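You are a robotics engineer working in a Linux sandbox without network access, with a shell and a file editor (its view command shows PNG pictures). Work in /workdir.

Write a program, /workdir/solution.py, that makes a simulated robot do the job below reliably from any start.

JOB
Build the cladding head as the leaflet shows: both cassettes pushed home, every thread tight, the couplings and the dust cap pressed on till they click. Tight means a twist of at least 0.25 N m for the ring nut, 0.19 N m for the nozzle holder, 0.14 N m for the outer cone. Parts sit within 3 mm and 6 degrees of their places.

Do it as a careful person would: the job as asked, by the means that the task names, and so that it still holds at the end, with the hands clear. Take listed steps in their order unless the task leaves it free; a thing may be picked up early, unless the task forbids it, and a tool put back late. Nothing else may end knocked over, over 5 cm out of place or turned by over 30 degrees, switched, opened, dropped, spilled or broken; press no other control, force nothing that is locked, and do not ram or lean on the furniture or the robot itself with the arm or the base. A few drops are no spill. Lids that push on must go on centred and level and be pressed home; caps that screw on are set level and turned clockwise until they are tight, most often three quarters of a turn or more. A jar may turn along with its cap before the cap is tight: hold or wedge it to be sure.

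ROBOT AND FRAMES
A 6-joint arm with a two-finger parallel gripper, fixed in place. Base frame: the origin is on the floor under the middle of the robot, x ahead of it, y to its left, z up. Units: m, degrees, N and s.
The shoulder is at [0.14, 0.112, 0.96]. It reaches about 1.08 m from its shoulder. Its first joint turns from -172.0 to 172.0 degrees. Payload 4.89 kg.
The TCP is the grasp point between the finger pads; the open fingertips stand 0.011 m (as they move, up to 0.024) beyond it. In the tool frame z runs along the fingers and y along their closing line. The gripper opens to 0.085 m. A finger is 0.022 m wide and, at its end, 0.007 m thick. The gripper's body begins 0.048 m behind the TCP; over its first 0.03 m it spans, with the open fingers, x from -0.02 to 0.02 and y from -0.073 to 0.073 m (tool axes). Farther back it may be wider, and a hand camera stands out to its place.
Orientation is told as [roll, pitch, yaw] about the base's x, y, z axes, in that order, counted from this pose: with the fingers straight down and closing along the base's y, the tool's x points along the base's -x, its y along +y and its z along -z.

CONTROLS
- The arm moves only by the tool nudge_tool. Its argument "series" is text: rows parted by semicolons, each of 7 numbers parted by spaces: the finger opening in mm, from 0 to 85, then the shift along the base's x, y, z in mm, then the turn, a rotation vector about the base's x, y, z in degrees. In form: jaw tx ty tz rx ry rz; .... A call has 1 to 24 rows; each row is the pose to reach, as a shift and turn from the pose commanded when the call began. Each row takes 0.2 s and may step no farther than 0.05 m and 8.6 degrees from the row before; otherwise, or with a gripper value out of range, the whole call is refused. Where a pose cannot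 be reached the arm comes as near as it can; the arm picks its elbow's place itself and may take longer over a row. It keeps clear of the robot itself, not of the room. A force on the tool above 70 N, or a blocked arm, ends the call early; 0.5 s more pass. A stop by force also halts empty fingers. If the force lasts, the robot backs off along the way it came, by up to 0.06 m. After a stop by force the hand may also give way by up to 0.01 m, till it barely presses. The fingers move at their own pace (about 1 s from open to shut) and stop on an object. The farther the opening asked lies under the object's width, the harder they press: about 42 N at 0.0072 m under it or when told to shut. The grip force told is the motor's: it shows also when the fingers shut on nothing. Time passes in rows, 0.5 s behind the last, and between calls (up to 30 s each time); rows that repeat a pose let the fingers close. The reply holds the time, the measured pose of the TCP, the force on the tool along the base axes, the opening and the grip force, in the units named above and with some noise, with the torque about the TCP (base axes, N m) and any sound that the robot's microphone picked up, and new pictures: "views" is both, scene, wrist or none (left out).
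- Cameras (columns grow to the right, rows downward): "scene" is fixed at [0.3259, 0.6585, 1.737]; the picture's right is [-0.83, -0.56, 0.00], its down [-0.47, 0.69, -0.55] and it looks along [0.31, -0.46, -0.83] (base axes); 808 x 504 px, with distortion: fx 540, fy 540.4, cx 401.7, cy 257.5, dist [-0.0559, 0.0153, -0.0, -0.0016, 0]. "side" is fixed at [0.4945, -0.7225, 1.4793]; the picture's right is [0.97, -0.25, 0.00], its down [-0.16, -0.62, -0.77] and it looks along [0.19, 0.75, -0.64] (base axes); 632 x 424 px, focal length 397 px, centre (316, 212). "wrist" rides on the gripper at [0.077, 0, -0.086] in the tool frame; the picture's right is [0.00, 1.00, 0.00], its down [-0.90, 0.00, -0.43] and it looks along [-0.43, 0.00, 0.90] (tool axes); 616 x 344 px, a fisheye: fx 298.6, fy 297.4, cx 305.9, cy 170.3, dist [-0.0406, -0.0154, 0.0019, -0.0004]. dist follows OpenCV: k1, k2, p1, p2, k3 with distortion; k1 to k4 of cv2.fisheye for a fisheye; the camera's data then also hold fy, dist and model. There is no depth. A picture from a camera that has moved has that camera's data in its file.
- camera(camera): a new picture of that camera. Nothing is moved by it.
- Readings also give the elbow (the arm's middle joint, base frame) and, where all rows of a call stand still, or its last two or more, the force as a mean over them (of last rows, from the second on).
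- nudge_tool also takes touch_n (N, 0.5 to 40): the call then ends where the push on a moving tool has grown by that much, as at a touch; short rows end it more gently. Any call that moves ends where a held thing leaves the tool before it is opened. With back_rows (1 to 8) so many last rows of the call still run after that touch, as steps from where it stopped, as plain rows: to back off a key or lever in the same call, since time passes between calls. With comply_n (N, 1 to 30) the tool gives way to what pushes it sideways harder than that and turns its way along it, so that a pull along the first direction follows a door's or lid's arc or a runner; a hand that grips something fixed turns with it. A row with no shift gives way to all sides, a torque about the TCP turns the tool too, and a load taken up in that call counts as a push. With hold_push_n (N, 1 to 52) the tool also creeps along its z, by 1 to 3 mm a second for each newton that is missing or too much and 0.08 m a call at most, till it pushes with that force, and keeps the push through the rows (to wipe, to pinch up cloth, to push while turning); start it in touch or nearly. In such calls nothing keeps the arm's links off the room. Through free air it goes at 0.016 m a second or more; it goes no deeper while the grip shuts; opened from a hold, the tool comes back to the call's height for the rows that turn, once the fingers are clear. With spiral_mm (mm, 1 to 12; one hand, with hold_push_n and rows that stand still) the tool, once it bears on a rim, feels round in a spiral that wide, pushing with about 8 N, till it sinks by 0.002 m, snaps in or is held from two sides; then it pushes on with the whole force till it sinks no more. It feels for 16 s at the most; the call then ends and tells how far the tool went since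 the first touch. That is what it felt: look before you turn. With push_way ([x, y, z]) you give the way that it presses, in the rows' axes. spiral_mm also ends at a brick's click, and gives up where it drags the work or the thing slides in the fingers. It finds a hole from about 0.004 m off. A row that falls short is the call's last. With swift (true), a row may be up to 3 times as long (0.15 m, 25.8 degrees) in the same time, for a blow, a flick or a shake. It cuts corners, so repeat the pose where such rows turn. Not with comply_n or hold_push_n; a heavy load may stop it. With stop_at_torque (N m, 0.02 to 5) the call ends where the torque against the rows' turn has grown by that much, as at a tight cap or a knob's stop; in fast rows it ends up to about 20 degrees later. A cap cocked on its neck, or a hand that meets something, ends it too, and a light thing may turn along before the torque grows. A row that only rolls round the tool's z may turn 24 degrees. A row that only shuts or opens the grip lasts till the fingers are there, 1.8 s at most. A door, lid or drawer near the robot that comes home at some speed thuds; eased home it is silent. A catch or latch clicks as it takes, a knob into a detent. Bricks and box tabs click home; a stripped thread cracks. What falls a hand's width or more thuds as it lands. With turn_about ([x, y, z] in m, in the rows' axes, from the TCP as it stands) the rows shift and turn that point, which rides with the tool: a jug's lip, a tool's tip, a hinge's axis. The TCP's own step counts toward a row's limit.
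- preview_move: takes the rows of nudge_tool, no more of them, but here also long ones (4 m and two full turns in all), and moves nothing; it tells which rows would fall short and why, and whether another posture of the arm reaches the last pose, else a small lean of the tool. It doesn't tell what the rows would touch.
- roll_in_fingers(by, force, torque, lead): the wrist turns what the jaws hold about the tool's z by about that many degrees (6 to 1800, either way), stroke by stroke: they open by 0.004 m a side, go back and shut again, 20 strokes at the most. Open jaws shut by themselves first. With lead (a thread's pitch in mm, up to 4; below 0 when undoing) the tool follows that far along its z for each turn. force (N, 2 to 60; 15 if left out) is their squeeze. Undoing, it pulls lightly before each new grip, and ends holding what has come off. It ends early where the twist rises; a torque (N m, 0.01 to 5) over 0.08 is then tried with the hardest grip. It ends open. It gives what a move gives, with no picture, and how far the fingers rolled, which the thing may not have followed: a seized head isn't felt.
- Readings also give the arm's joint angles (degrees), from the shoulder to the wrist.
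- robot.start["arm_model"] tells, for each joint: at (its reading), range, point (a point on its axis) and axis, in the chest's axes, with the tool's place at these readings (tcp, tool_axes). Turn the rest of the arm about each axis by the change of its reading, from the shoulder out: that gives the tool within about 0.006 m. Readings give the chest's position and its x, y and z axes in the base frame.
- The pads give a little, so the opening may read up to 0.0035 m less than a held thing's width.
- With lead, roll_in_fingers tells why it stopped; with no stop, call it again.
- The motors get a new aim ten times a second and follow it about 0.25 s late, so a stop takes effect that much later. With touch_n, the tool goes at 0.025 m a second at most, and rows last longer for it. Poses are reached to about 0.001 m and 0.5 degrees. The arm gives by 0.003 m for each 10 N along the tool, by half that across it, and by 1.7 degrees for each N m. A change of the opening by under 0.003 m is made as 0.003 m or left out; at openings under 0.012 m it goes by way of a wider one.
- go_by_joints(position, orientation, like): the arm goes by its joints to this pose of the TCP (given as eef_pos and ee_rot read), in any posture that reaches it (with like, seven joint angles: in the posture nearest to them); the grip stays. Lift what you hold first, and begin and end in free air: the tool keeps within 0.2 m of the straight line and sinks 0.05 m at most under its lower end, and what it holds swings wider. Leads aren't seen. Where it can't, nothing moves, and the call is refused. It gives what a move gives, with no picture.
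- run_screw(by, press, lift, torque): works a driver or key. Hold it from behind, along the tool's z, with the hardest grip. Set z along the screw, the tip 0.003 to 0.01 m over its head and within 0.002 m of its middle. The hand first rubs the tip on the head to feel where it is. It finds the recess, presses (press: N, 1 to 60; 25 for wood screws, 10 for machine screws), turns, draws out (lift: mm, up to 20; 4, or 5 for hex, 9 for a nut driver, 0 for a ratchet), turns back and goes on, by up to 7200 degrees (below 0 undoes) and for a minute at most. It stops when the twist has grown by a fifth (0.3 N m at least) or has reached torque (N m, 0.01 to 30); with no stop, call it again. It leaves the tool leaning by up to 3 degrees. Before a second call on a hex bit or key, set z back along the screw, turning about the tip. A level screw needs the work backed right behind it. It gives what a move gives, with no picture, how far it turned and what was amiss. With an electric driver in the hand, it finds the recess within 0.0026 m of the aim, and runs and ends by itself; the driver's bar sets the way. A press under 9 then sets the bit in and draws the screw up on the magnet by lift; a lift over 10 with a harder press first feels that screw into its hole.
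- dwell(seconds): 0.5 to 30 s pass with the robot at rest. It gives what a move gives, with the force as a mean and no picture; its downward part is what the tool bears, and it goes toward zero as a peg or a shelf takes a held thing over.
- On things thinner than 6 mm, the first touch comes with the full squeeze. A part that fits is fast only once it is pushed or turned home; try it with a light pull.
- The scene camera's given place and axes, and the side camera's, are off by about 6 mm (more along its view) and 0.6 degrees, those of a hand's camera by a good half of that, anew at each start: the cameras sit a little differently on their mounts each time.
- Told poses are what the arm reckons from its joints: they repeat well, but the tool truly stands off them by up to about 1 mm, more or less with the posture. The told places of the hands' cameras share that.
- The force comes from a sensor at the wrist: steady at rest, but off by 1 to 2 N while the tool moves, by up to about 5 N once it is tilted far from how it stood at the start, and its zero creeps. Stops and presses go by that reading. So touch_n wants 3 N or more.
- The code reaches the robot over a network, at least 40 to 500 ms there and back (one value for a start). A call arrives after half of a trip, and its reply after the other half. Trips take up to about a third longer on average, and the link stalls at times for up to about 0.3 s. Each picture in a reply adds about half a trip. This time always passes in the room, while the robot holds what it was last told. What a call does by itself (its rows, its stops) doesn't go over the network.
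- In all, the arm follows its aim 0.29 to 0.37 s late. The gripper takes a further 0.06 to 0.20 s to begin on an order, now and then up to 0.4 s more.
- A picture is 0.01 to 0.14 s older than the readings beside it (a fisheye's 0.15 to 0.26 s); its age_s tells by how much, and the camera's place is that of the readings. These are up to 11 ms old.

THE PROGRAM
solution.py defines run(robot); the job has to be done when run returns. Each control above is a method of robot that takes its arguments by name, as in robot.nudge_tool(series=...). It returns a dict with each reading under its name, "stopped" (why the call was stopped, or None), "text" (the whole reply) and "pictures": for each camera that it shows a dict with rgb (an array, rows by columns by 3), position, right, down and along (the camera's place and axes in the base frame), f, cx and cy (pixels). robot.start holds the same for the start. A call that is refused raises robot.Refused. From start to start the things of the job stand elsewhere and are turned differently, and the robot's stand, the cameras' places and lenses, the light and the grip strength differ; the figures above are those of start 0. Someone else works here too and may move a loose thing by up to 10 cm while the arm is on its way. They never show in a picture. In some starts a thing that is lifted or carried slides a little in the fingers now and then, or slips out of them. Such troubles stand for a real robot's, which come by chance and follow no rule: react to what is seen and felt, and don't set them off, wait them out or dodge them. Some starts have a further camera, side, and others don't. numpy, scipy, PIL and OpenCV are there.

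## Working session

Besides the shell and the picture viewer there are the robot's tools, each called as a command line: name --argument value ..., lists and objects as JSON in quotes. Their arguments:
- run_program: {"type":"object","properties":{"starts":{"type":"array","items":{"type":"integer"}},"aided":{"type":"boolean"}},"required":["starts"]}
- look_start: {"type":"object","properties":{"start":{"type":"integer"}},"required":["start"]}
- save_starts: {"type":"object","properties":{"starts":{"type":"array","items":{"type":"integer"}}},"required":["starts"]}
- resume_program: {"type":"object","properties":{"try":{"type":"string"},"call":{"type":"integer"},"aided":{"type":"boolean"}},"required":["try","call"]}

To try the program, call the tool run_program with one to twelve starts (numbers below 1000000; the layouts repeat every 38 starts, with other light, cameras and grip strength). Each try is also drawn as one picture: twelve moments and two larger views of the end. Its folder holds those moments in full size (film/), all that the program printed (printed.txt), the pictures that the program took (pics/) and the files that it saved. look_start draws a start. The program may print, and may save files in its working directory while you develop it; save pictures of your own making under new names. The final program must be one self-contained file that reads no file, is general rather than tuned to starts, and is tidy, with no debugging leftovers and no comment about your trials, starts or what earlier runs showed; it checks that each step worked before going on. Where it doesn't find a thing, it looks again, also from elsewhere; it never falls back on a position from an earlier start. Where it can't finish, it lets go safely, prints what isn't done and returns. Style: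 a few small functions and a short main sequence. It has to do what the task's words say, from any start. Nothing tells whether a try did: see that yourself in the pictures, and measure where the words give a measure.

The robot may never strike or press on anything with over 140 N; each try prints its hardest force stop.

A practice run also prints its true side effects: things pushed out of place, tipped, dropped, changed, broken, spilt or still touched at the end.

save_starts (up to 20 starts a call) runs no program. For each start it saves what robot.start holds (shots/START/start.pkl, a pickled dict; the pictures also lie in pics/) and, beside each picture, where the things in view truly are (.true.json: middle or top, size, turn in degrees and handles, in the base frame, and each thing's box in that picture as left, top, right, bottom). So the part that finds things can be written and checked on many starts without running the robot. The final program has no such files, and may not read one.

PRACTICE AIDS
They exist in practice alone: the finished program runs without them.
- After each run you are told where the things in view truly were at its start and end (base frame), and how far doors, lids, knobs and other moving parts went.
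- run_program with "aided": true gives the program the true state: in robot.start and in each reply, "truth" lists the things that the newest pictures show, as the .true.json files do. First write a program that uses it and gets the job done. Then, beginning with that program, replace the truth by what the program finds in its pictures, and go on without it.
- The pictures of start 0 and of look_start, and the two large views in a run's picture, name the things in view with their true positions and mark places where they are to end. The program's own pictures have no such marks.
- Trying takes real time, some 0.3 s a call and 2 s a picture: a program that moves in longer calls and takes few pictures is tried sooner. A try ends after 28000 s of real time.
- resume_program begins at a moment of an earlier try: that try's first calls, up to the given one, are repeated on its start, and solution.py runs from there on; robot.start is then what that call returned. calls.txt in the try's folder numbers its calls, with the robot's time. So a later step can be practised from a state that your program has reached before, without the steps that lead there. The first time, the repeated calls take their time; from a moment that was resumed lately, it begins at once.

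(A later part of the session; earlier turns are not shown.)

```bash
cd /workdir; cat dev/m70_cell.py
```

```text
# ---------------------------------------------------------------- the cell

class Part:
    """A part, where it is, and how it goes onto the body.

    It is brought to its seat, a pose on the body, against its way, a direction in the body's axes.
    At its entry distance along that way it is clear of everything. Fastening takes it on by its
    depth, till it clicks or takes its torque.
    """

    def __init__(self, kind, seat=None, entry=0., way=Z, slack=2., depth=0., torque=0., clicks=False):
        self.kind, self.seat, self.entry, self.way, self.slack = kind, seat, entry, way, slack
        self.depth, self.torque, self.clicks = depth, torque, clicks
        self.stand_off = max(entry + 12, 48 if kind is JET else 32)
        self.pose = self.last_seen = self.outlook = None
        self.on_body, self.fitted, self.moves = False, False, 0

    def thing(self):
        return self.kind.shape, self.pose

    def lose(self, near=None):
        self.last_seen = self.kind.middle(self.pose) if near is None else near
        self.pose, self.on_body = None, False


class Cell:
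    """The arm, the part that it holds, and what it knows of the things round it."""

    def __init__(self, robot, parts):
        self.arm, self.parts, self.rack = Arm(robot), parts, Part(RACK)
        self.mount, self.body, self.leaflet, self.cloth, self.spots = NOMINAL_MOUNT, None, None, None, None
        self.part = self.grasp = self.held = None

    def loose(self):
        return [part for part in self.parts if not part.on_body and part is not self.part]

    def way(self, part):
        return self.body[:3, :3] @ part.way

    def home(self, part):
        return self.body @ pose(-part.depth * part.way) @ part.seat

    def room(self, *without, fitted=()):
        """The room without some parts, and with others as if they were on the body already."""
        things = [(BODY_AND_PLATE, self.body), (LEAFLET, self.leaflet)]
        things += [(part.kind.shape, self.home(part)) if part in fitted else part.thing()
                   for part in (self.rack, *self.parts) if part not in (self.part, *without)]
        return Room(np.vstack([carry(T, shape.skin) for shape, T in things if T is not None]))

    def go(self, T, jaw=None, **options):
        """Takes the hand, and what it holds, to a pose by a free way."""
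        boxes = hand_boxes(max(jaw or 0, self.arm.gap))
        if self.part:
            skin = carry(self.held, self.part.kind.shape.skin)
            skin[:, 1] = abs(skin[:, 1])
            boxes = np.r_[boxes, [[skin.min(0), skin.max(0)]]]
        if not self.arm.sweep(route(self.room(), self.arm.aim, T, boxes), jaw=jaw, **options):
            slipped = self.part and not self.arm.holds()
            raise Trouble(f"the {self.part.kind.name} slipped out" if slipped else "the arm was stopped on its way")

    def view(self):
        view = View(self.arm.reply["pictures"]["wrist"], self.arm.pose, self.arm.gap, self.mount)
        view.tints = None if self.cloth is None else tints(view, self.cloth)
        return view

    def look_from(self, T, jaw=None):
        self.go(T, jaw, rest=3, views="wrist")
        return self.view()

    def gaze(self, place, heading, distance, lean=0):
        """A view of a place from about this heading, distance and lean of the hand."""
        room, boxes, choices = self.room(), hand_boxes(85), []
        headings = [heading + a for a in (0, 30, -30, 60, -60, 100, -100, 140, -140)] + [heading_of(place - SHOULDER)]
        for farther, leaning, towards in itertools.product((0, 60, 130), (0, 15, 30), headings):
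            T = tool_at(place, towards, leaning) @ pose(-carry(NOMINAL_MOUNT, (distance + farther) * Z))
            choices.append((farther / 2 + 1.5 * abs(leaning - lean) + abs(wrapped(towards - heading)) / 2, T))
        free = [T for _, T in sorted(choices, key=lambda choice: choice[0])
                if joints_for(T, 3) is not None and heights(T, boxes).min() > 70 and room.clearance(T, boxes) > 25]
        if not free:
            raise Trouble("no place to look from")
        open_views = (T for T in free if room.in_sight((T @ self.mount)[:3, 3], place + 15 * Z))
        return self.look_from(next(open_views, free[0]), 85)

    def lookout(self, views, known=(), subject=None):
        """Masks the fixed things and the known parts; with a subject, only those that hide some of it."""
        screens = [(BODY, self.body), (LEAFLET, self.leaflet)]
        screens += [part.thing() for part in self.parts if part.on_body or part in known]
        if subject is not None:
            screens = [(shape, T) for shape, T in screens
                       if any(shape.hides(carry(inv(T), view.eye), carry(inv(T), subject)).any() for view in views)]
        greys = [(BODY_AND_PLATE, self.body)] + [self.rack.thing()] * (self.rack.pose is not None)
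        return Lookout(views, screens, greys)

    # finding things

    def find_body(self):
        """Looks round from high up till the body shows."""
        for far, azimuth in itertools.product((520, 400), (0, -45, 45, -90, 90)):
            T = tool_at(SHOULDER + far * turn(azimuth * Z)[:3, 0] + 230 * Z, azimuth, 12)
            self.arm.sweep([joints_for(self.arm.aim, -8), joints_for(T)], jaw=85, rest=3, views="wrist")
            self.body = find_body(self.view())
            if self.body is not None:
                self.leaflet = self.body @ shift(50)
                return
        raise Trouble("the body was not found")

    def tour(self, twist):
        """Views of the whole table, and of the body from all sides."""
        stops = [(-110, -400), (-110, -135), (-110, 135), (-110, 400), (130, 400), (130, -400)]
        views = [self.gaze(carry(self.body, (x, y, 0)), heading_of(self.body[:3, 0]) + twist, 375) for x, y in stops]
        height = 270 if any(part.fitted for part in self.parts if part.kind is HOLDER) else 215
        poses = [self.body @ turn((heading + twist / 3) * Z) @ tool_at((-20, 0, height), 0)
                 for heading in range(-130, 131, 65)]
        return views + [self.look_from(T) for T in poses if joints_for(T) is not None]

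    def survey(self):
        """Finds the body, the camera's place on the hand, the leaflet, the rack and the parts."""
        self.find_body()
        views = self.tour(0)
        seen = [T for T in map(find_body, views[-5:]) if T is not None] or [self.body]
        rough = pose(np.mean(seen, 0)[:3, 3], between(seen[0], seen[-1], .5)[:3, :3])
        self.body, self.mount = calibrate(rough, views)
        if np.median([edge_match(BODY, self.body, view, [view.hand]) for view in views[-5:]]) < .5:
            raise Trouble("the body doesn't look as it should")
        self.cloth = table_colour(self.body, views)
        for view in views:
            view.tints = tints(view, self.cloth)
        self.leaflet = find_leaflet(self.body, views)
        grid = table_grid(self.body, 340, 660)
        inland = cv2.erode(self.lookout(views).table_top(grid), np.ones((49, 49)))
        self.spots = grid[::10, ::10][inland[::10, ::10] > 0, :2]
        self.take_stock(views, grid, .4)

    def take_stock(self, views, grid, least):
        """Brings the places of the rack and of the loose parts up to date with these views of a grid."""
        before, self.rack.pose = self.rack.pose, None
        rack, = self.lookout(views).find([RACK], grid, .4 if before is None else .65)
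        self.rack.pose = before if rack is None else rack
        self.note_gone(views)
        missing = [part for part in self.loose() if part.pose is None]
        if missing:
            lookout = self.lookout(views, [part for part in self.loose() if part not in missing])
            for part, T in zip(missing, lookout.find([part.kind for part in missing], grid, least)):
                part.pose = self.in_rack(T) if part.kind is JET and T is not None else T
                part.last_seen = part.last_seen if T is None else None

    def note_gone(self, views):
        """Forgets the loose parts that these views show not to be where they were."""
        lookout = self.lookout(views)
        for part in (part for part in self.loose() if part.pose is not None):
            middle = part.kind.middle(part.pose)
            numbers = [n for n, view in enumerate(views)
                       if norm(view.eye - middle) < 400 and lookout.visible(part.kind, middle, n) > .9]
            if numbers and lookout.likeness(part.kind, part.pose, numbers, JIGGLES).max() < .2:
                room = self.room(part)
                if any(room.in_sight(views[n].eye, middle) for n in numbers):
                    part.lose()

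    def in_rack(self, T):
        """An upright jet that is seen over the rack stands in its nearest hole."""
        if self.rack.pose is not None and T[2, 2] > .9:
            hole = min(carry(self.rack.pose, RACK_HOLES), key=lambda p: norm((p - T[:3, 3])[:2]))
            if norm((hole - T[:3, 3])[:2]) < 20:
                return pose(hole - 15.5 * Z)
        return T

    def search(self, wanted):
        """Looks for missing parts where they were last; for the wanted one also all over the table."""
        for part in self.loose():
            if part.pose is None and part.last_seen is not None:
                place, part.last_seen = part.last_seen * (1, 1, 0) + TABLE * Z, None
                views = [self.gaze(place, heading_of(place - SHOULDER) + twist, 300) for twist in (-70, 0, 70)]
                self.take_stock(views, table_grid(pose(place), 240, 240), .45)
        for twist, least in ((40, .45), (-40, .35)):
            if wanted.pose is None:
                self.take_stock(self.tour(twist), table_grid(self.body, 400, 700), least)
        if wanted.pose is None:
            raise Trouble(f"the {wanted.kind.name} was not found")

    def confirm(self, part, T, view):
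        """The pose of a part, fitted to a close view; None if it is not lying about as at T."""
        kind, lying = part.kind, abs(T[2, 2]) < .9
        lookout = self.lookout([view], subject=carry(T, kind.shape.skin[::9]))
        slack, middle, fits = np.array([3, 3, 0, 0, 0, 5 * bool(kind.period or lying)]), pose(kind.middle(T)), []
        for guess in [T] + [middle @ turn(180 * Z) @ inv(middle) @ T] * int(lying):
            seen = fit(kind.shape, guess, [view], slack, others=[view.hand], reaches=WIDE_REACHES)
            fits.append((edge_match(kind.shape, seen, view, [view.hand]), lookout.likeness(kind, seen, [0])[0], seen))
        match, likeness, seen = fits[-1] if sum(fits[-1][:2]) > sum(fits[0][:2]) + .08 else fits[0]
        return seen if match > .35 and likeness > .3 and match + likeness > .9 else None

    def sighting_on_body(self, part, home, view):
        """The pose along a part's way to its home that a view bears out best."""
        kind, way, best = part.kind, self.way(part), NOTHING
        others = [view.hand, (BODY, self.body), *(other.thing() for other in self.parts if other.fitted)]
        for far in np.arange(0, part.depth + part.entry, 5):
            guess = pose(far * way) @ home
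            frame = pose(kind.middle(guess), Rotation.align_vectors([way], [Z])[0].as_matrix())
            seen = fit(kind.shape, guess, [view], np.array([.3, .3, 3, .5, .5, .5]), frame, others, WIDE_REACHES[2:])
            score = edge_match(kind.shape, seen, view, others) + colour_share(kind, seen, view, others) / 2
            if score > best.score + .08:
                best = Sighting(score, kind, pose(way * ((seen - home)[:3, 3] @ way)) @ home)
        return best

    def free_spots(self, part):
        """Two places where a part can be set down out of the way and within easy reach."""
        points, radius = np.c_[self.spots, 0 * self.spots[:, 0] + TABLE + 15], part.kind.shape.radius
        x, y, _ = carry(inv(self.body), points).T
        free = self.room(part).tree.query(points)[0]
        free = np.minimum(free, np.hypot(x, y) - 110)
        if not all(other.fitted for other in self.parts if other.kind in (LENS, WINDOW)):
            free = np.minimum(free, np.hypot(y, (x + 130).clip(max=0)) - 40)
        merit = free.clip(max=90 + radius) - abs(norm(self.spots - SHOULDER[:2], axis=1) - 620) / 8 - abs(y) / 30
        merit[free < radius + 20] = -np.inf
        first = self.spots[np.argmax(merit)]
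        return [first, self.spots[np.argmax(merit - 100 * (norm(self.spots - first, axis=1) < 120))]]
```

```bash
cd /workdir; cat dev/m80_job.py
```

```text
# ---------------------------------------------------------------- picking up and setting down

class Changed(Trouble):
    """Things were not where the plan had them; they have been noted, and a new plan is due."""


def close_in(cell, part, grasp):
    """Looks at a part once more from close by; gives the grasp corrected by what was seen."""
    kind = part.kind
    hover, middle = shift(z=HOVER) @ grasp.start @ grasp.hold.tool, kind.middle(grasp.start)
    if cell.room(part).in_sight((hover @ cell.mount)[:3, 3], middle):
        view = cell.look_from(hover, grasp.opening)
    else:
        view = cell.gaze(middle, heading_of(middle - SHOULDER), 190)
    seen = cell.confirm(part, grasp.start, view)
    if seen is None:
        part.lose()
        raise Changed(f"the {kind.name} is not where it was")
    part.pose = seen
    cell.note_gone([view])
    if any(other.last_seen is not None for other in cell.loose()):
        raise Changed("a neighbour has been moved")
    if norm(kind.middle(seen) - middle) > 3 or norm(turn_of(seen @ inv(grasp.start))) > 6:
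        raise Changed(f"the {kind.name} lies differently")
    return grasp._replace(start=seen)


def grip(cell, part, grasp):
    """Comes down on a part and closes the fingers on it."""
    arm, hold = cell.arm, grasp.hold
    T = grasp.start @ hold.tool
    hover = shift(z=HOVER) @ T
    if norm(arm.aim[:3, 3] - hover[:3, 3]) > 5 or norm(turn_of(arm.aim @ inv(hover))) > 7:
        cell.go(hover, grasp.opening)
    arm.line(shift(z=20) @ T, step=15, rest=2, jaw=grasp.opening)
    arm.line(T, step=4, rest=2, touch_n=6)
    if arm.pose[2, 3] - T[2, 3] < 2.5:
        arm.set_jaw(hold.width - (5 if part.kind is CAP else 8), rest=2)
    if not arm.holds() or abs(arm.gap - hold.width) > 2:
        arm.set_jaw(grasp.opening, rest=2)
        arm.line(hover, step=12)
        if not part.on_body:
            part.lose()
        raise Trouble(f"the {part.kind.name} was missed")
    cell.part, cell.grasp, cell.held = part, grasp, inv(arm.pose) @ grasp.start
    cell.held[1, 3] -= carry(cell.held, hold.middle)[1]


def take(cell, part, grasp):
    """Picks a part up from the table."""
    grip(cell, part, close_in(cell, part, grasp))
    arm, T = cell.arm, cell.grasp.start @ grasp.hold.tool
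    if not (arm.line(shift(z=8) @ T, step=4) and arm.line(shift(z=HOVER) @ T, step=15) and arm.holds()):
        raise Trouble(f"the {part.kind.name} did not come along")


def look_in_hand(cell, T):
    """Takes the held part to a pose and corrects its place in the hand if it has slid."""
    view = cell.look_from(T @ inv(cell.held))
    if not cell.arm.holds():
        raise Trouble(f"the {cell.part.kind.name} slipped out")
    assumed, frame = view.tool @ cell.held, view.tool @ pose(carry(cell.held, cell.grasp.hold.middle))
    seen = fit(cell.part.kind.shape, assumed, [view], np.array([2, .3, 2, .5, 3, .5]), frame, [view.hand], WIDE_REACHES)
    change = seen @ inv(assumed) @ frame
    slide, swing = (change - frame)[:3, 3], turn_of(inv(frame) @ change)
    # One picture tells little along its line of sight: there, the most nearly upright slide is taken.
    sight, weights = unit(frame[:3, 3] - view.eye), np.array([2, 2, .1])
    slide -= sight * (sight @ (weights * slide)) / (sight @ (weights * sight) + .2)
    slid = pose(slide * (norm(slide) > 1.2)) @ frame @ turn(swing * (norm(swing) > 6.5))
    cell.held = inv(view.tool) @ slid @ inv(frame) @ assumed


def let_go(cell, back):
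    """Opens the fingers, draws the hand back by a vector and gives a view from there."""
    cell.part.pose, cell.part = cell.arm.pose @ cell.held, None
    cell.arm.set_jaw(cell.grasp.hold.width + 7, rest=2)
    cell.arm.line(pose(back) @ cell.arm.aim, step=12, rest=3, views="wrist")
    return cell.view()


def set_down(cell, goal):
    """Lowers the held part onto the table and notes how it comes to rest."""
    arm, part = cell.arm, cell.part
    look_in_hand(cell, shift(z=HOVER) @ goal)
    part.on_body = False
    arm.line(shift(z=10) @ goal @ inv(cell.held), step=15, rest=2)
    arm.line(shift(z=-4) @ goal @ inv(cell.held), step=1.5, touch_n=3.5)
    view = let_go(cell, HOVER * Z)
    seen = cell.confirm(part, part.kind.settled(part.pose), view)
    if seen is None:
        part.lose()
    else:
        part.pose = seen


# ---------------------------------------------------------------- planning

GOOD = -1.2
Move = namedtuple("Move", "score part grasp to_seat")


def move_aside(cell, part, room, start):
    grasp = plan_staging(room, part.kind, start, cell.free_spots(part))
    return Move(score_of(grasp), part, grasp, False)


def move_to_seat(cell, part, room, start, stops=3):
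    """The first of the moves that bring a part to its seat, scored by the hardest of them."""
    offsets = np.outer((0, 5, part.stand_off / 2, part.stand_off), cell.way(part))
    grasp = plan_fitting(room, part.kind, start, cell.body @ part.seat, offsets)
    direct = Move(score_of(grasp), part, grasp, True)
    aside = move_aside(cell, part, room, start) if direct.score < GOOD and stops and part.moves < 6 else None
    if score_of(aside) > direct.score + .5:
        after = move_to_seat(cell, part, room, part.kind.settled(aside.grasp.goal), stops - 1)
        return max(direct, aside._replace(score=min(aside.score, after.score) - .5), key=score_of)
    return direct


def with_room_made(cell, part, plan):
    """The plan's move for a part, or the moving of a neighbour if that makes it much easier."""
    moves = [plan(cell, part, cell.room(part), part.pose)]
    ends = [part.kind.middle(part.pose), carry(cell.body, part.seat[:3, 3] + part.entry * part.way)]
    distances = {other: norm(other.kind.middle(other.pose) - ends, axis=1).min() - other.kind.shape.radius
                 for other in cell.loose() if other is not part and other.pose is not None and other.moves < 3}
    for other in sorted(distances, key=distances.get)[:5]:
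        if max(map(score_of, moves)) < GOOD and distances[other] < 130:
            aside = move_aside(cell, other, cell.room(other), other.pose)
            if aside.grasp:
                after = plan(cell, part, cell.room(part, other), part.pose)
                last_resort = -20 - distances[other] / 50
                moves.append(aside._replace(score=max(min(aside.score, after.score) - .6, last_resort)))
    move = max(moves, key=score_of)
    if move.grasp is None:
        raise Trouble(f"no way to get hold of the {part.kind.name}")
    return move


def in_the_way(cell, part, other):
    """Whether another part stands where this one has to slide in."""
    path = [carry(cell.body @ pose(far * part.way) @ part.seat, part.kind.shape.skin) for far in (30, part.stand_off)]
    return cKDTree(np.vstack(path)).query(carry(other.pose, other.kind.shape.skin))[0].min() < 5


def about_to_be_shut_in(cell, part, other):
    """Whether another part, which will be hard to get at in its turn, gets harder with this one on the body."""
    def room_before(later):
        return cell.room(other, fitted=cell.parts[:cell.parts.index(later)])

    if other.moves > 1 or norm(carry(inv(cell.body), other.kind.middle(other.pose))[:2]) > 190:
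        return False
    if other.outlook is None or other.outlook[0] is not other.pose:
        other.outlook = other.pose, move_to_seat(cell, other, room_before(other), other.pose).score
    if other.outlook[1] > GOOD:
        return False
    now, later = (move_aside(cell, other, room, other.pose).score
                  for room in (cell.room(other), room_before(cell.parts[cell.parts.index(part) + 1])))
    return now > max(later, other.outlook[1]) + .4


def next_move(cell, part):
    """What to move next so as to get this part to its seat."""
    for other in cell.loose():
        if other is not part and other.pose is not None:
            if in_the_way(cell, part, other) or about_to_be_shut_in(cell, part, other):
                return with_room_made(cell, other, move_aside)
    return with_room_made(cell, part, move_to_seat)


def sort_jets(cell):
    """Gives the standing jets to the sockets that come first, which are the harder ones to reach."""
    jets = [part for part in cell.loose() if part.kind is JET and part.pose is not None]
    for jet, T in zip(jets, sorted((jet.pose for jet in jets), key=lambda T: T[2, 2] < .9)):
        jet.pose = T


# ---------------------------------------------------------------- putting parts on

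LEAD = 1.5
PLACE_TOLERANCE = 3.


def left_to_go(cell):
    return (cell.arm.pose @ cell.held - cell.grasp.goal)[:3, 3] @ cell.way(cell.part)


def line_up(cell, twist=0):
    """Brings the held part to just before its opening."""
    part, way, goal = cell.part, cell.way(cell.part), cell.grasp.goal @ turn(twist * Z)
    look_in_hand(cell, pose(part.stand_off * way) @ goal)
    cell.arm.line(pose(part.entry * way) @ goal @ inv(cell.held), step=8, rest=2)


def insert(cell):
    """Slides the held part to its seat, feeling for the opening where it catches."""
    arm, part, way = cell.arm, cell.part, cell.way(cell.part)
    for twist in (2, -2, 0):
        for feeling in (False, True) * 3:
            if not arm.holds():
                raise Trouble(f"the {part.kind.name} slipped out")
            if left_to_go(cell) < part.slack:
                return
            if feeling:
                arm.feel_for_hole(-way, 9)
            else:
                arm.line(pose(-(left_to_go(cell) + 2.5) * way) @ arm.aim, step=2 + part.entry / 60, touch_n=4)
        arm.line(pose((part.stand_off - left_to_go(cell)) * way) @ arm.aim, step=6)
        line_up(cell, twist * (part.kind is CARRIER))
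    raise Trouble(f"the {part.kind.name} doesn't go on")


def push(arm, way, force):
    """Pushes on in short steps till something clicks or the force has grown by so much, then eases off."""
    start, before = arm.aim, arm.force
    for _ in range(int(force / 2)):
        if arm.clicked or (before - arm.force) @ way > force:
            break
        arm.line(pose(1.5 * way) @ arm.aim, rest=1)
    arm.line(pose(way * ((arm.pose - start)[:3, 3] @ way)) @ start, rest=1)


def screw_down(cell):
    """Turns the held part till it twice running takes well over its torque."""
    arm, part, grasp = cell.arm, cell.part, cell.grasp
    sunk, stops = max(0., -left_to_go(cell) - 1), 0
    while stops < 2 and sunk < part.depth + 5 * LEAD:
        torque = part.torque * (1.45 if sunk < part.depth + 2 * LEAD else 1.2)
        reply = arm.roll(by=720, force=15, torque=torque, lead=LEAD)
        sunk += LEAD * reply["fingers rolled"] / 360
        stops = stops * (reply["fingers rolled"] < 60) + 1 if reply["stopped"] else 0
        place = shift(z=-min(sunk, part.depth)) @ grasp.goal
        arm.line(place @ inv(cell.held), jaw=grasp.hold.width + 14, rest=3)
    return stops == 2


def press_till_click(cell, part, home):
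    """Presses a part down with shut fingers, in ever wider little circles if it is cocked."""
    arm, room, choices = cell.arm, cell.room(part), []
    for lean in (0, 10, 20):
        tool = tool_at((0, 0, part.kind.shape.skin[:, 2].max()), 0, lean) @ shift(z=-fingertip(0))
        score, place = best_pose(room, spun(part.kind, home), tool, 0, FROM_ABOVE)
        choices += [] if score is None else [(score - lean / 30, place @ tool)]
    if not choices:
        raise Trouble(f"no room to press the {part.kind.name}")
    T = max(choices, key=lambda choice: choice[0])[1]
    cell.go(shift(z=35) @ T, jaw=0, rest=2)
    arm.line(shift(z=16) @ T, rest=2)
    touched = not arm.line(shift(z=-4) @ T, step=2, touch_n=4)
    for radius, force in ((0, 24), (1, 26), (2, 28), (2, 34), (3, 40)):
        if touched and not arm.clicked and arm.pose[2, 3] - T[2, 3] > -1.5:
            middle = shift(z=arm.pose[2, 3] - T[2, 3]) @ T
            circle = [pose(radius * turn(angle * Z)[:3, 0]) @ middle for angle in range(0, 361, 30)]
            arm.follow(circle + [middle], hold_push_n=force, push_way=[0, 0, -1])
    height = arm.pose[2, 3] - T[2, 3]
    arm.line(shift(z=40) @ T, step=15)
    return arm.clicked or (touched and abs(height) < 1.2)


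def look_at_seat(cell, part, home, view=None):
    """Notes where a part stands on its way home, from more sides if in doubt; gives how far it has to go."""
    best, middle = NOTHING, part.kind.middle(home)
    inward = heading_of((cell.body[:3, 3] - middle) * (1, 1, 0) + 5 * cell.body[:3, 0])
    for twist in (None, 0, 70, -70)[view is None:]:
        view = view if twist is None else cell.gaze(middle, inward + twist, 190, lean=15)
        best = max(best, cell.sighting_on_body(part, home, view), key=lambda sighting: sighting.score)
        if best.score > .8 and (best.pose - home)[:3, 3] @ cell.way(part) < PLACE_TOLERANCE:
            break
    if best.score < .7:
        part.lose(middle)
        return np.inf
    part.pose, part.on_body = best.pose, True
    return (best.pose - home)[:3, 3] @ cell.way(part)


def fasten(cell):
    """Makes the held part fast at its seat, lets go of it and checks it."""
    arm, part, way = cell.arm, cell.part, cell.way(cell.part)
    home = pose(cell.home(part)[:3, 3], cell.grasp.goal[:3, :3])
    fast = screw_down(cell) if part.torque else True
    if part.kind in (LENS, WINDOW, CAP):
        push(arm, -way, 14)
    view, part.on_body = let_go(cell, max(part.stand_off, 40) * way), True
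    if part.clicks:
        fast = arm.clicked or press_till_click(cell, part, home)
    if not (part.clicks and fast):
        fast &= look_at_seat(cell, part, home, view) < PLACE_TOLERANCE and not part.clicks
    if not fast:
        raise Trouble(f"the {part.kind.name} is not home")
    part.pose, part.fitted = home, True


def grip_again(cell, part):
    """Takes hold of a part that is on the body but not home, and works it further on."""
    move = move_to_seat(cell, part, cell.room(part), part.pose, stops=0)
    if move.grasp is None:
        raise Trouble(f"no way to get hold of the {part.kind.name}")
    grip(cell, part, move.grasp._replace(goal=pose(move.grasp.goal[:3, 3], move.grasp.start[:3, :3])))
    cell.arm.feel_for_hole(-cell.way(part), 9)


def recover(cell):
    """Leaves the hand empty and clear: puts back what it holds, or notes where that has gone."""
    arm, part = cell.arm, cell.part
    if part and arm.holds():
        with suppress(Trouble):
            move = move_aside(cell, part, cell.room(), cell.grasp.start) if part.on_body else None
            set_down(cell, move.grasp.goal if move and move.grasp else cell.grasp.start)
    if cell.part:
        place, home = part.kind.middle(arm.pose @ cell.held), pose(cell.home(part)[:3, 3], cell.grasp.goal[:3, :3])
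        if arm.holds():
            raise Trouble(f"no place to set the {part.kind.name} down")
        cell.part = None
        part.lose(place)
        arm.set_jaw(cell.grasp.hold.width + 7)
        if norm(np.cross(place - part.kind.middle(home), cell.way(part))) < 15:
            look_at_seat(cell, part, home)


# ---------------------------------------------------------------- the job

def leaflet_steps():
    """The parts in the order in which they go on."""
    def on_post(kind, height, top=168, **more):
        return Part(kind, shift(z=height), top + 4 - height, **more)

    return [*(Part(kind, shift(-38, 0, SLOTS[kind.colour]), 64, -X) for kind in (LENS, WINDOW)),
            *(Part(kind, PORTS[kind.colour] @ shift(z=-9.5), 14, slack=3, depth=4.5, clicks=True) for kind in COUPLINGS),
            on_post(INSULATOR, 66),
            on_post(JACKET, 76),
            on_post(SPACER, 98),
            on_post(CARRIER, 107.4),
            on_post(DIFFUSER, 131.7),
            on_post(NUT, 150.5, depth=8.8, torque=.25),
            on_post(HOLDER, 162, slack=1.5, depth=4.5, torque=.19),
            on_post(INNER, 177.4, top=186),
            on_post(OUTER, 182.5, top=216, depth=4.5, torque=.14),
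            *(Part(JET, shift(z=107.4) @ socket @ shift(z=-15), 19, socket[:3, 2]) for socket in SOCKETS),
            on_post(CAP, 207.2, top=216, slack=4, clicks=True)]


def advance(cell, part):
    """Makes one move towards having a part on the body: puts it on, or first moves it or another aside."""
    cell.arm.clicked = False
    if part.on_body:
        grip_again(cell, part)
    else:
        cell.search(part)
        sort_jets(cell)
        move = next_move(cell, part)
        take(cell, move.part, move.grasp)
        if not move.to_seat:
            move.part.moves += 1
            return set_down(cell, move.grasp.goal)
        cell.arm.clicked = False
        line_up(cell)
    insert(cell)
    fasten(cell)


def install(cell, part):
    """Gets one part onto the body, trying again after what goes wrong."""
    failures = 0
    for _ in range(30):
        try:
            advance(cell, part)
        except Trouble as trouble:
            failures += not isinstance(trouble, Changed)
            if failures > 7:
                raise
            recover(cell)
        if part.fitted:
            return
    raise Trouble(f"the {part.kind.name} could not be taken")


def build(cell):
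    cell.survey()
    for part in cell.parts:
        install(cell, part)


def withdraw(cell):
    recover(cell)
    if cell.body is not None:
        cell.go(cell.body @ tool_at((-200, 0, 330), 0), jaw=85, rest=2)


def run(robot):
    cell = Cell(robot, leaflet_steps())
    try:
        build(cell)
        print("The cladding head is built.")
    except (Trouble, robot.Refused) as trouble:
        print(f"Stopped: {trouble}. Not done: {', '.join(part.kind.name for part in cell.parts if not part.fitted)}.")
    with suppress(Trouble, robot.Refused):
        withdraw(cell)
```

```bash
cd /workdir; cat dev/x_debug.py dev/x_patches.py dev/sim.py dev/off.py dev/sheet.py dev/e1.py; ls runs | tail -30; ls /tmp/*.pkl; ls shots | head -60
```

```text
# ================================================================ development aids (not part of the final program)
import pickle, time, os, traceback
np.set_printoptions(precision=2, suppress=True, linewidth=200)
RESUME = None
TRACE = open('trace.txt', 'w'); EVENTS = []; IMS = []; G = {}
def log(*a): print(*a, file=TRACE, flush=True)
def d6(T): return np.r_[T[:3, 3], turn_of(T)]
PLAIN = ('clock','eef_pos','ee_rot','wrist_force','mean force','wrist_torque','finger_gap','finger_force','joint angles','elbow',"joints allow a turn about the tool's z of",'chest position','chest axes')
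class Proxy:
    def __init__(s, robot, n=0): s.r=robot; s.start=robot.start; s.Refused=robot.Refused; s.n=n; s.clock=0
    def __getattr__(s, name):
        f=getattr(s.r,name)
        def g(**kw):
            try: r=f(**kw)
            except s.Refused as e: log('      REFUSED', name, kw, e); raise
            s.n+=1; s.clock=r.get('clock',0)
            extra=[l for l in r['text'].split('\n') if l.split(':')[0] not in PLAIN]
            opt=' '.join('%s=%s'%(k,v) for k,v in kw.items() if k not in ('series','views','push_way'))
            F=np.array(r['wrist_force'])
            line=' | '.join(extra).replace("; the commanded pose now lies on the row's line, as far along as the tool got",'').replace('the force on the tool changed by as much as was asked','touch')
            log('      %s[%d] %s %s p %s gap %.1f/%s g %.0f F %s %s'%('!' if extra else ' ',s.n,name[:5],opt,np.round(1000*np.array(r['eef_pos']),1),1000*r['finger_gap'],kw.get('series','-').split()[0][:4],r['finger_force'],F,line))
            return r
        return g
def crop(view,items,centre,half,size=260,gain=1.2):
    d=unit(centre-view.eye); r=unit(np.cross(d,view.pose[:3,1])); u=np.cross(r,d)
    g=np.linspace(-half,half,size); A,B=np.meshgrid(g,-g)
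    im=np.clip(sample(view.rgb,view.project(centre+A[...,None]*r+B[...,None]*u))*gain,0,255).astype(np.uint8)[...,::-1].copy()
    for k,(sh,T) in enumerate(items):
        P=carry(T,sh.edge_points[sh.outline(carry(inv(T),view.eye))])-view.eye
        P=P[P@d>1]; P=P*(norm(centre-view.eye)/(P@d))[:,None]
        for x,y in zip(P@r,P@u): cv2.circle(im,(int(round(((x+half)/(2*half)*(size-1))*4)),int(round(((half-y)/(2*half)*(size-1))*4))),2,[(0,255,0),(255,0,255),(0,255,255)][k%3],-1,cv2.LINE_AA,2)
    return im
def snap(view,kind,T,label):
    im=crop(view,[(kind.shape,T)],kind.middle(T),kind.shape.radius*1.15+10); label='%d %s'%(view.n,label)
    cv2.putText(im,label,(3,12),0,0.42,(0,0,0),3); cv2.putText(im,label,(3,12),0,0.42,(255,255,255),1)
    os.makedirs('snaps',exist_ok=True); cv2.imwrite('snaps/%03d_%04d.jpg'%(len(IMS),view.n),im); IMS.append(1)
def state(c):
    return dict(mount=c.mount,body=c.body,leaflet=c.leaflet,cloth=c.cloth,spots=c.spots,rack=c.rack.pose,held=c.held,part=None if c.part is None else c.parts.index(c.part),
                parts=[{k:v for k,v in vars(p).items() if k not in ('kind','fasten','seat','way','entry','slack','outlook')} for p in c.parts],aim=c.arm.aim,jaw=c.arm.jaw,n=c.arm.robot.n)
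def restore(c,s):
    c.mount,c.body,c.leaflet,c.cloth,c.spots,c.rack.pose=(s[k] for k in ('mount','body','leaflet','cloth','spots','rack'))
    for p,d in zip(c.parts,s['parts']): vars(p).update(d)
    c.arm.aim,c.arm.jaw,c.arm.robot.n=s['aim'],s['jaw'],s['n']
def event(tag,view,**kw): EVENTS.append(dict(tag=tag,view=view.n,state=state(G['c']),**kw))
def patch(owner,name):
    def deco(f):
        orig=globals()[name] if owner is None else getattr(owner,name)
        def g(*a,**k): return f(orig,*a,**k)
        if owner is None: globals()[name]=g
        else: setattr(owner,name,g)
    return deco
def lean(T): return '%.0f%s'%(angle_between(T[:3,2],-Z),'u' if T[2,0]>0 else 'd')
def where(c,p,T=None):
    T=p.pose if T is None else T
    return 'None' if T is None else '(%.0f %.0f %.1f t%.0f h%.0f)'%(*p.kind.middle(T),angle_between(T[:3,2],Z),heading_of(T[:3,2 if abs(T[2,2])<.9 else 0]))
exec(open('/workdir/dev/x_patches.py').read())
@patch(Cell,'view')
def _(orig,c):
    v=orig(c); v.n=c.arm.robot.n; EVENTS.append(dict(tag='view',view=v.n,tool=v.tool,gap=c.arm.gap)); return v
@patch(Cell,'survey')
def _(orig,c):
    if RESUME: return restore(c,pickle.load(open(RESUME,'rb')))
    t=time.process_time(); orig(c); log('SURVEY %.0fs body'%(time.process_time()-t),d6(c.body),'mount',d6(inv(NOMINAL_MOUNT)@c.mount),'leaf',d6(inv(c.body)@c.leaflet)[[0,1,5]],'rack',where(c,c.rack))
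    for p in c.parts: log('   ',p.kind.name,where(c,p))
@patch(Cell,'search')
def _(orig,c,part):
    before=[p for p in c.loose() if p.pose is None]; orig(c,part)
    for p in before: log('  SEARCHED',p.kind.name,where(c,p))
@patch(Part,'lose')
def _(orig,p,*a): log('  LOST',p.kind.name); orig(p,*a)
@patch(Cell,'confirm')
def _(orig,c,part,T,view):
    seen=orig(c,part,T,view); k=part.kind; S=T if seen is None else seen; event('confirm',view,part=c.parts.index(part),T=T,seen=seen)
    m=edge_match(k.shape,S,view,[view.hand]); l=c.lookout([view],subject=carry(T,k.shape.skin[::9])).likeness(k,S,[0])[0]
    log('  confirm',k.name,'NO' if seen is None else k.middle(seen)-k.middle(T),turn_of(S@inv(T)),'match %.2f like %.2f'%(m,l)); snap(view,k,S,'conf %s %.2f %.2f'%('NO'*(seen is None),m,l)); return seen
@patch(None,'next_move')
def _(orig,c,part):
    t=time.process_time(); m=orig(c,part); g=m.grasp
    log(' PLAN %.1fs'%(time.process_time()-t),m.part.kind.name,'seat' if m.to_seat else 'ASIDE '+where(c,m.part,g.goal),'%.2f'%m.score,'%.2f'%g.score,lean(g.start@g.hold.tool),lean(g.goal@g.hold.tool),'w %.0f open %.0f'%(g.hold.width,g.opening),'from',where(c,m.part)); return m
@patch(None,'look_in_hand')
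def _(orig,c,T):
    h=c.held; orig(c,T); v=c.view(); k=c.part.kind; event('hand',v,before=h,middle=c.grasp.hold.middle); A=v.tool@h; frame=v.tool@pose(carry(h,c.grasp.hold.middle))
    seen=fit(k.shape,A,[v],np.array([2,.3,2,.5,4,.5]),frame,[v.hand],WIDE_REACHES); m=edge_match(k.shape,seen,v,[v.hand])
    log('  in hand',d6(inv(frame)@seen@inv(A)@frame),'match %.2f'%m,'CHANGED'*(h is not c.held)); snap(v,k,v.tool@c.held,'hand %.2f'%m)
@patch(None,'left_to_go')
def _(orig,c,goal):
    r=orig(c,goal); log('   left %.1f'%r,d6(inv(goal)@c.arm.pose@c.held)); return r
@patch(None,'offset_seen')
def _(orig,c,part,view):
    r=orig(c,part,view); event('seated',view,part=c.parts.index(part)); S=part.pose if r is None else pose(r*way_of(c,part))@part.pose
    m=edge_match(part.kind.shape,S,view,[view.hand,(BODY,c.body),*(p.thing() for p in c.parts if p.fitted and p is not part)])
    log('  seated',part.kind.name,r if r is None else '%.2f'%r,'match %.2f'%m); snap(view,part.kind,S,'seat %s %.2f'%(r if r is None else '%.1f'%r,m)); return r
@patch(None,'recover')
def _(orig,c):
    import sys
    if sys.exc_info()[1] is not None: log('  TROUBLE',repr(sys.exc_info()[1])); print('  trouble at %d:'%c.arm.robot.n,sys.exc_info()[1]) if not isinstance(sys.exc_info()[1],Changed) else None
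    orig(c)
@patch(None,'install')
def _(orig,c,part):
    if part.fitted: return
    i=c.parts.index(part); log('== %d %s call %d t %.0f'%(i,part.kind.name,c.arm.robot.n,c.arm.robot.clock)); pickle.dump(state(c),open('state%d.pkl'%i,'wb')); orig(c,part)
@patch(None,'build')
def _(orig,c): G['c']=c; orig(c)
@patch(None,'run')
def _(orig,robot):
    t=time.time(); p=Proxy(robot)
    try: orig(p)
    except Exception: log(traceback.format_exc()); raise
    finally: pickle.dump(EVENTS,open('events.pkl','wb')); print('rss',__import__('resource').getrusage(0).ru_maxrss//1024,'calls',p.n,'clock %.0f real %.0f cpu %.0f'%(p.clock,time.time()-t,time.process_time()))
exec(open('/workdir/dev/off.py').read())
cv2.setNumThreads(1)
def offline_cell(body,leaf,rp,P):
    r=R_(); r.start=pickle.load(open('/workdir/shots/0/start.pkl','rb')); c=Cell(r,leaflet_steps()); c.body,c.leaflet,c.rack.pose=body,leaf,rp
    for p,T in zip(c.parts,P): p.pose=c.in_rack(T) if p.kind is JET else T
    c.spots=carry(body,[(x,y,0) for x in range(-230,330,25) for y in range(-560,560,25)])[:,:2]
    jets=[p for p in c.parts if p.kind is JET]
    for jet,T in zip(jets,sorted((j.pose for j in jets),key=lambda T:T[2,2]<.9)): jet.pose=T
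    return c
def lean(T): return '%.0f%s'%(angle_between(T[:3,2],-Z),'u' if T[2,0]>0 else 'd')
def simulate(c):
    out=[]
    for part in c.parts:
        moves=[]
        for _ in range(8):
            try: _,p,g,seat=next_move(c,part)
            except Trouble as e: out.append('FAIL '+str(e)); break
            if g.score<-.5 or not seat: out.append(('' if seat else 'STAGE ')+p.kind.name.split()[0 if p.kind not in (JET,CARRIER,NUT) else 1][:6]+' %.1f'%g.score+(' %s/%s'%(lean(g.start@g.hold.tool),lean(g.goal@g.hold.tool)) if g.score<0 or not seat else ''))
            if seat: part.pose=g.goal; break
            p.pose=p.kind.settled(g.goal); p.moves+=1
        part.fitted=True; part.pose=c.body@part.seat@(shift(z=-4.5) if part.kind in COUPLINGS+[HOLDER,OUTER] else shift(z=-8.6*(part.kind is NUT)))
    return out
def from_truth(n):
    body=pickle.load(open('/workdir/dev/bodies.pkl','rb'))[n]; body=body[0] if isinstance(body,tuple) else body
    yaw=heading_of(body[:3,0])
    if abs(yaw)<10: body=shift(round(body[0,3]/25)*25,round(body[1,3]/25)*25,740)
    else: body=shift(body[0,3],body[1,3],740)@turn(np.sign(yaw)*45*Z)
    tr=truth(n); P=[]; extra=iter([(-200,-200),(-200,300),(-220,50),(-220,-100),(-220,150),(-220,-300)])
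    for p in leaflet_steps():
        k=p.kind; t=next((t for t in tr if t['name']==k.name),None)
        if t is None: P.append(k.grounded(body@shift(*next(extra)))); continue
        tr.remove(t); R=turn((t['yaw']+(180 if t['tilt']>45 else 90 if k.period==360 else 0))*Z)@turn(t['tilt']*Y)
        P.append(pose(1000*np.array(t['centre'])-k.middle(R))@R)
        if k.lift(P[-1])<1.5: P[-1]=k.grounded(P[-1])
    return body,body@shift(175),body@shift(0,-330),P
if __name__=='__main__':
    for n in map(int,sys.argv[1:]):
        t=time.time(); out=simulate(offline_cell(*(pickle.load(open(f'/tmp/found{n}.pkl','rb')) if os.path.exists(f'/tmp/found{n}.pkl') else from_truth(n)))); print(n,'%.0fs'%(time.time()-t),' | '.join(out),flush=True)
import pickle,sys,time,json,glob,os
for m in sorted(glob.glob('/workdir/dev/m[0-9]*.py')): exec(compile(open(m).read(),m,'exec'))
exec(open('/workdir/dev/truth.py').read())
_s=open('/workdir/dev/tools.py').read(); exec(_s[_s.index('np.set_printoptions'):_s.index('def fit_dims')])
class R_: pass
def logviews(path,mount=NOMINAL_MOUNT):
    out=[]
    for e in pickle.load(open(path,'rb')):
        r=R_(); r.start=e['r']; a=Arm(r); v=View(e['pic'],a.pose,a.gap,mount); v.tag=e['tag']; v.e=e; out.append(v)
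    return out
def bgr(v): return np.clip(v.rgb,0,255).astype(np.uint8)[...,::-1].copy()
def d6(T): return np.r_[T[:3,3],turn_of(T)]
def draw(v,items,im=None):
    im=bgr(v) if im is None else im
    for k,(sh,T) in enumerate(items):
        for x,y in v.project(carry(T,sh.edge_points[sh.outline(carry(inv(T),v.eye))])): cv2.circle(im,(int(x*4),int(y*4)),2,(0,255,0),-1,cv2.LINE_AA,2)
    return im
STARTS=(1,4,6,14,15,22,23,30)
NAMES='STEEL DARK WHITE YELLOW ORANGE RED GREEN BLUE BROWN BRASS COPPER GLASS CLOTH'.split()
def load_start(n):
    body,M=pickle.load(open('/workdir/dev/cal.pkl','rb'))[n]
    return body,logviews(f'/workdir/runs/016_start{n}/log.pkl',M)
def render_full(shape,T,v):
    eye=carry(inv(T),v.eye); f=np.flatnonzero(shape.fronts(eye)); f=f[np.argsort(-norm(shape.faces[f].mean(1)-eye,axis=1))]
    im=np.full(v.rgb.shape[:2],255,np.uint8)
    for q,c in zip(np.round(v.project(carry(T,shape.faces[f]))*8).astype(np.int32),shape.colours[f]): cv2.fillConvexPoly(im,q,int(c),shift=3)
    return im
_s=open('/workdir/dev/x_debug.py').read(); exec(_s[_s.index('def crop'):_s.index('def snap')]); exec(_s[_s.index('def restore'):_s.index('def event')])
class Run:
    def __init__(s,name):
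        s.d=glob.glob(f'/workdir/runs/{name}')[0]; s.events=pickle.load(open(s.d+'/events.pkl','rb')); s.v={e['view']:e for e in s.events if e['tag']=='view'}
        s.last=[e for e in s.events if 'state' in e][-1]['state']
    def cell(s,state):
        if isinstance(state,int): state=pickle.load(open(f'{s.d}/state{state}.pkl','rb'))
        r=R_(); r.start=pickle.load(open('/workdir/shots/0/start.pkl','rb')); c=Cell(r,leaflet_steps()); restore(c,state)
        c.held=state['held']; c.part=None if state['part'] is None else c.parts[state['part']]; return c
    def view(s,n,tint=False):
        fs=sorted(glob.glob(s.d+'/pics/*_wrist.json'),key=lambda f:int(f.split('/')[-1].split('_')[0]))[1:]; eye=(s.v[n]['tool']@NOMINAL_MOUNT)[:3,3]; k=sorted(s.v).index(n)
        f=min(fs[max(0,k-3):k+12],key=lambda f:norm(1000*np.array(json.load(open(f))['position'])-eye)+.3*abs(fs.index(f)-k)); p=json.load(open(f)); p['rgb']=cv2.imread(f[:-4]+'png')[...,::-1]
        v=View(p,s.v[n]['tool'],s.v[n]['gap'],s.last['mount']); v.n=n
        if tint: v.tints=tints(v,s.last['cloth'])
        return v
def label(im,t): cv2.putText(im,t,(3,12),0,0.42,(0,0,0),3); cv2.putText(im,t,(3,12),0,0.42,(255,255,255),1); return im
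def show(ims,cols=6):
    ims=list(ims); ims+=[ims[0]*0]*(-len(ims)%cols); cv2.imwrite('/workdir/v/a.png',np.vstack([np.hstack(ims[i:i+cols]) for i in range(0,len(ims),cols)]))
import sys,glob,cv2,numpy as np
d=sys.argv[1]; a,b=int(sys.argv[2]),int(sys.argv[3]); cols=int(sys.argv[4]) if len(sys.argv)>4 else 6
d=glob.glob(f'/workdir/runs/{d}')[0]
ims=[cv2.imread(f) for f in sorted(glob.glob(d+'/snaps/*.jpg')) if a<=int(f[-8:-4])<=b]
ims+=[ims[0]*0]*(-len(ims)%cols)
cv2.imwrite('/workdir/v/a.png',np.vstack([np.hstack(ims[i:i+cols]) for i in range(0,len(ims),cols)]))
def exp(c):
    a=c.arm; a.aim=a.pose; a.jaw=0; a.clicked=False; T=a.pose
    port=carry(c.body,PORTS[RED][:3,3]); print(port, T[:3,3])
    ring=[pose(r*turn(k*45*Z)[:3,0])@T for r in (.7,1.4,2.1) for k in range(8)]
    a.follow([T]*6,hold_push_n=22); T=a.pose
    for r in (1,2,3):
        T=pose((port-a.pose[:3,3])*(1,1,0))@a.pose
        a.follow([pose(r*turn(k*30*Z)[:3,0])@T for k in range(13)]+[T],hold_push_n=24)
        if a.clicked: break
    print(open('trace.txt').read())
003_start8
004_start0
005_start0
007_start0
008_start0
009_start0
010_start0
011_start0
012_start0
013_start0
014_start0
015_start0
016_start1
016_start14
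016_start15
016_start22
016_start23
016_start30
016_start4
016_start6
017_start0
018_start1
018_start14
018_start22
018_start30
018_start4
018_start6
019_start1
/tmp/S.pkl
/tmp/found1.pkl
/tmp/found14.pkl
/tmp/found15.pkl
/tmp/found22.pkl
/tmp/found23.pkl
/tmp/found30.pkl
/tmp/found4.pkl
/tmp/found6.pkl
/tmp/fv.pkl
0
1
10
1004
11
12
13
14
15
16
17
18
19
2
20
21
22
23
24
25
26
27
28
29
3
30
31
32
33
34
35
36
37
38
4
42
5
52
6
7
76
8
9
```

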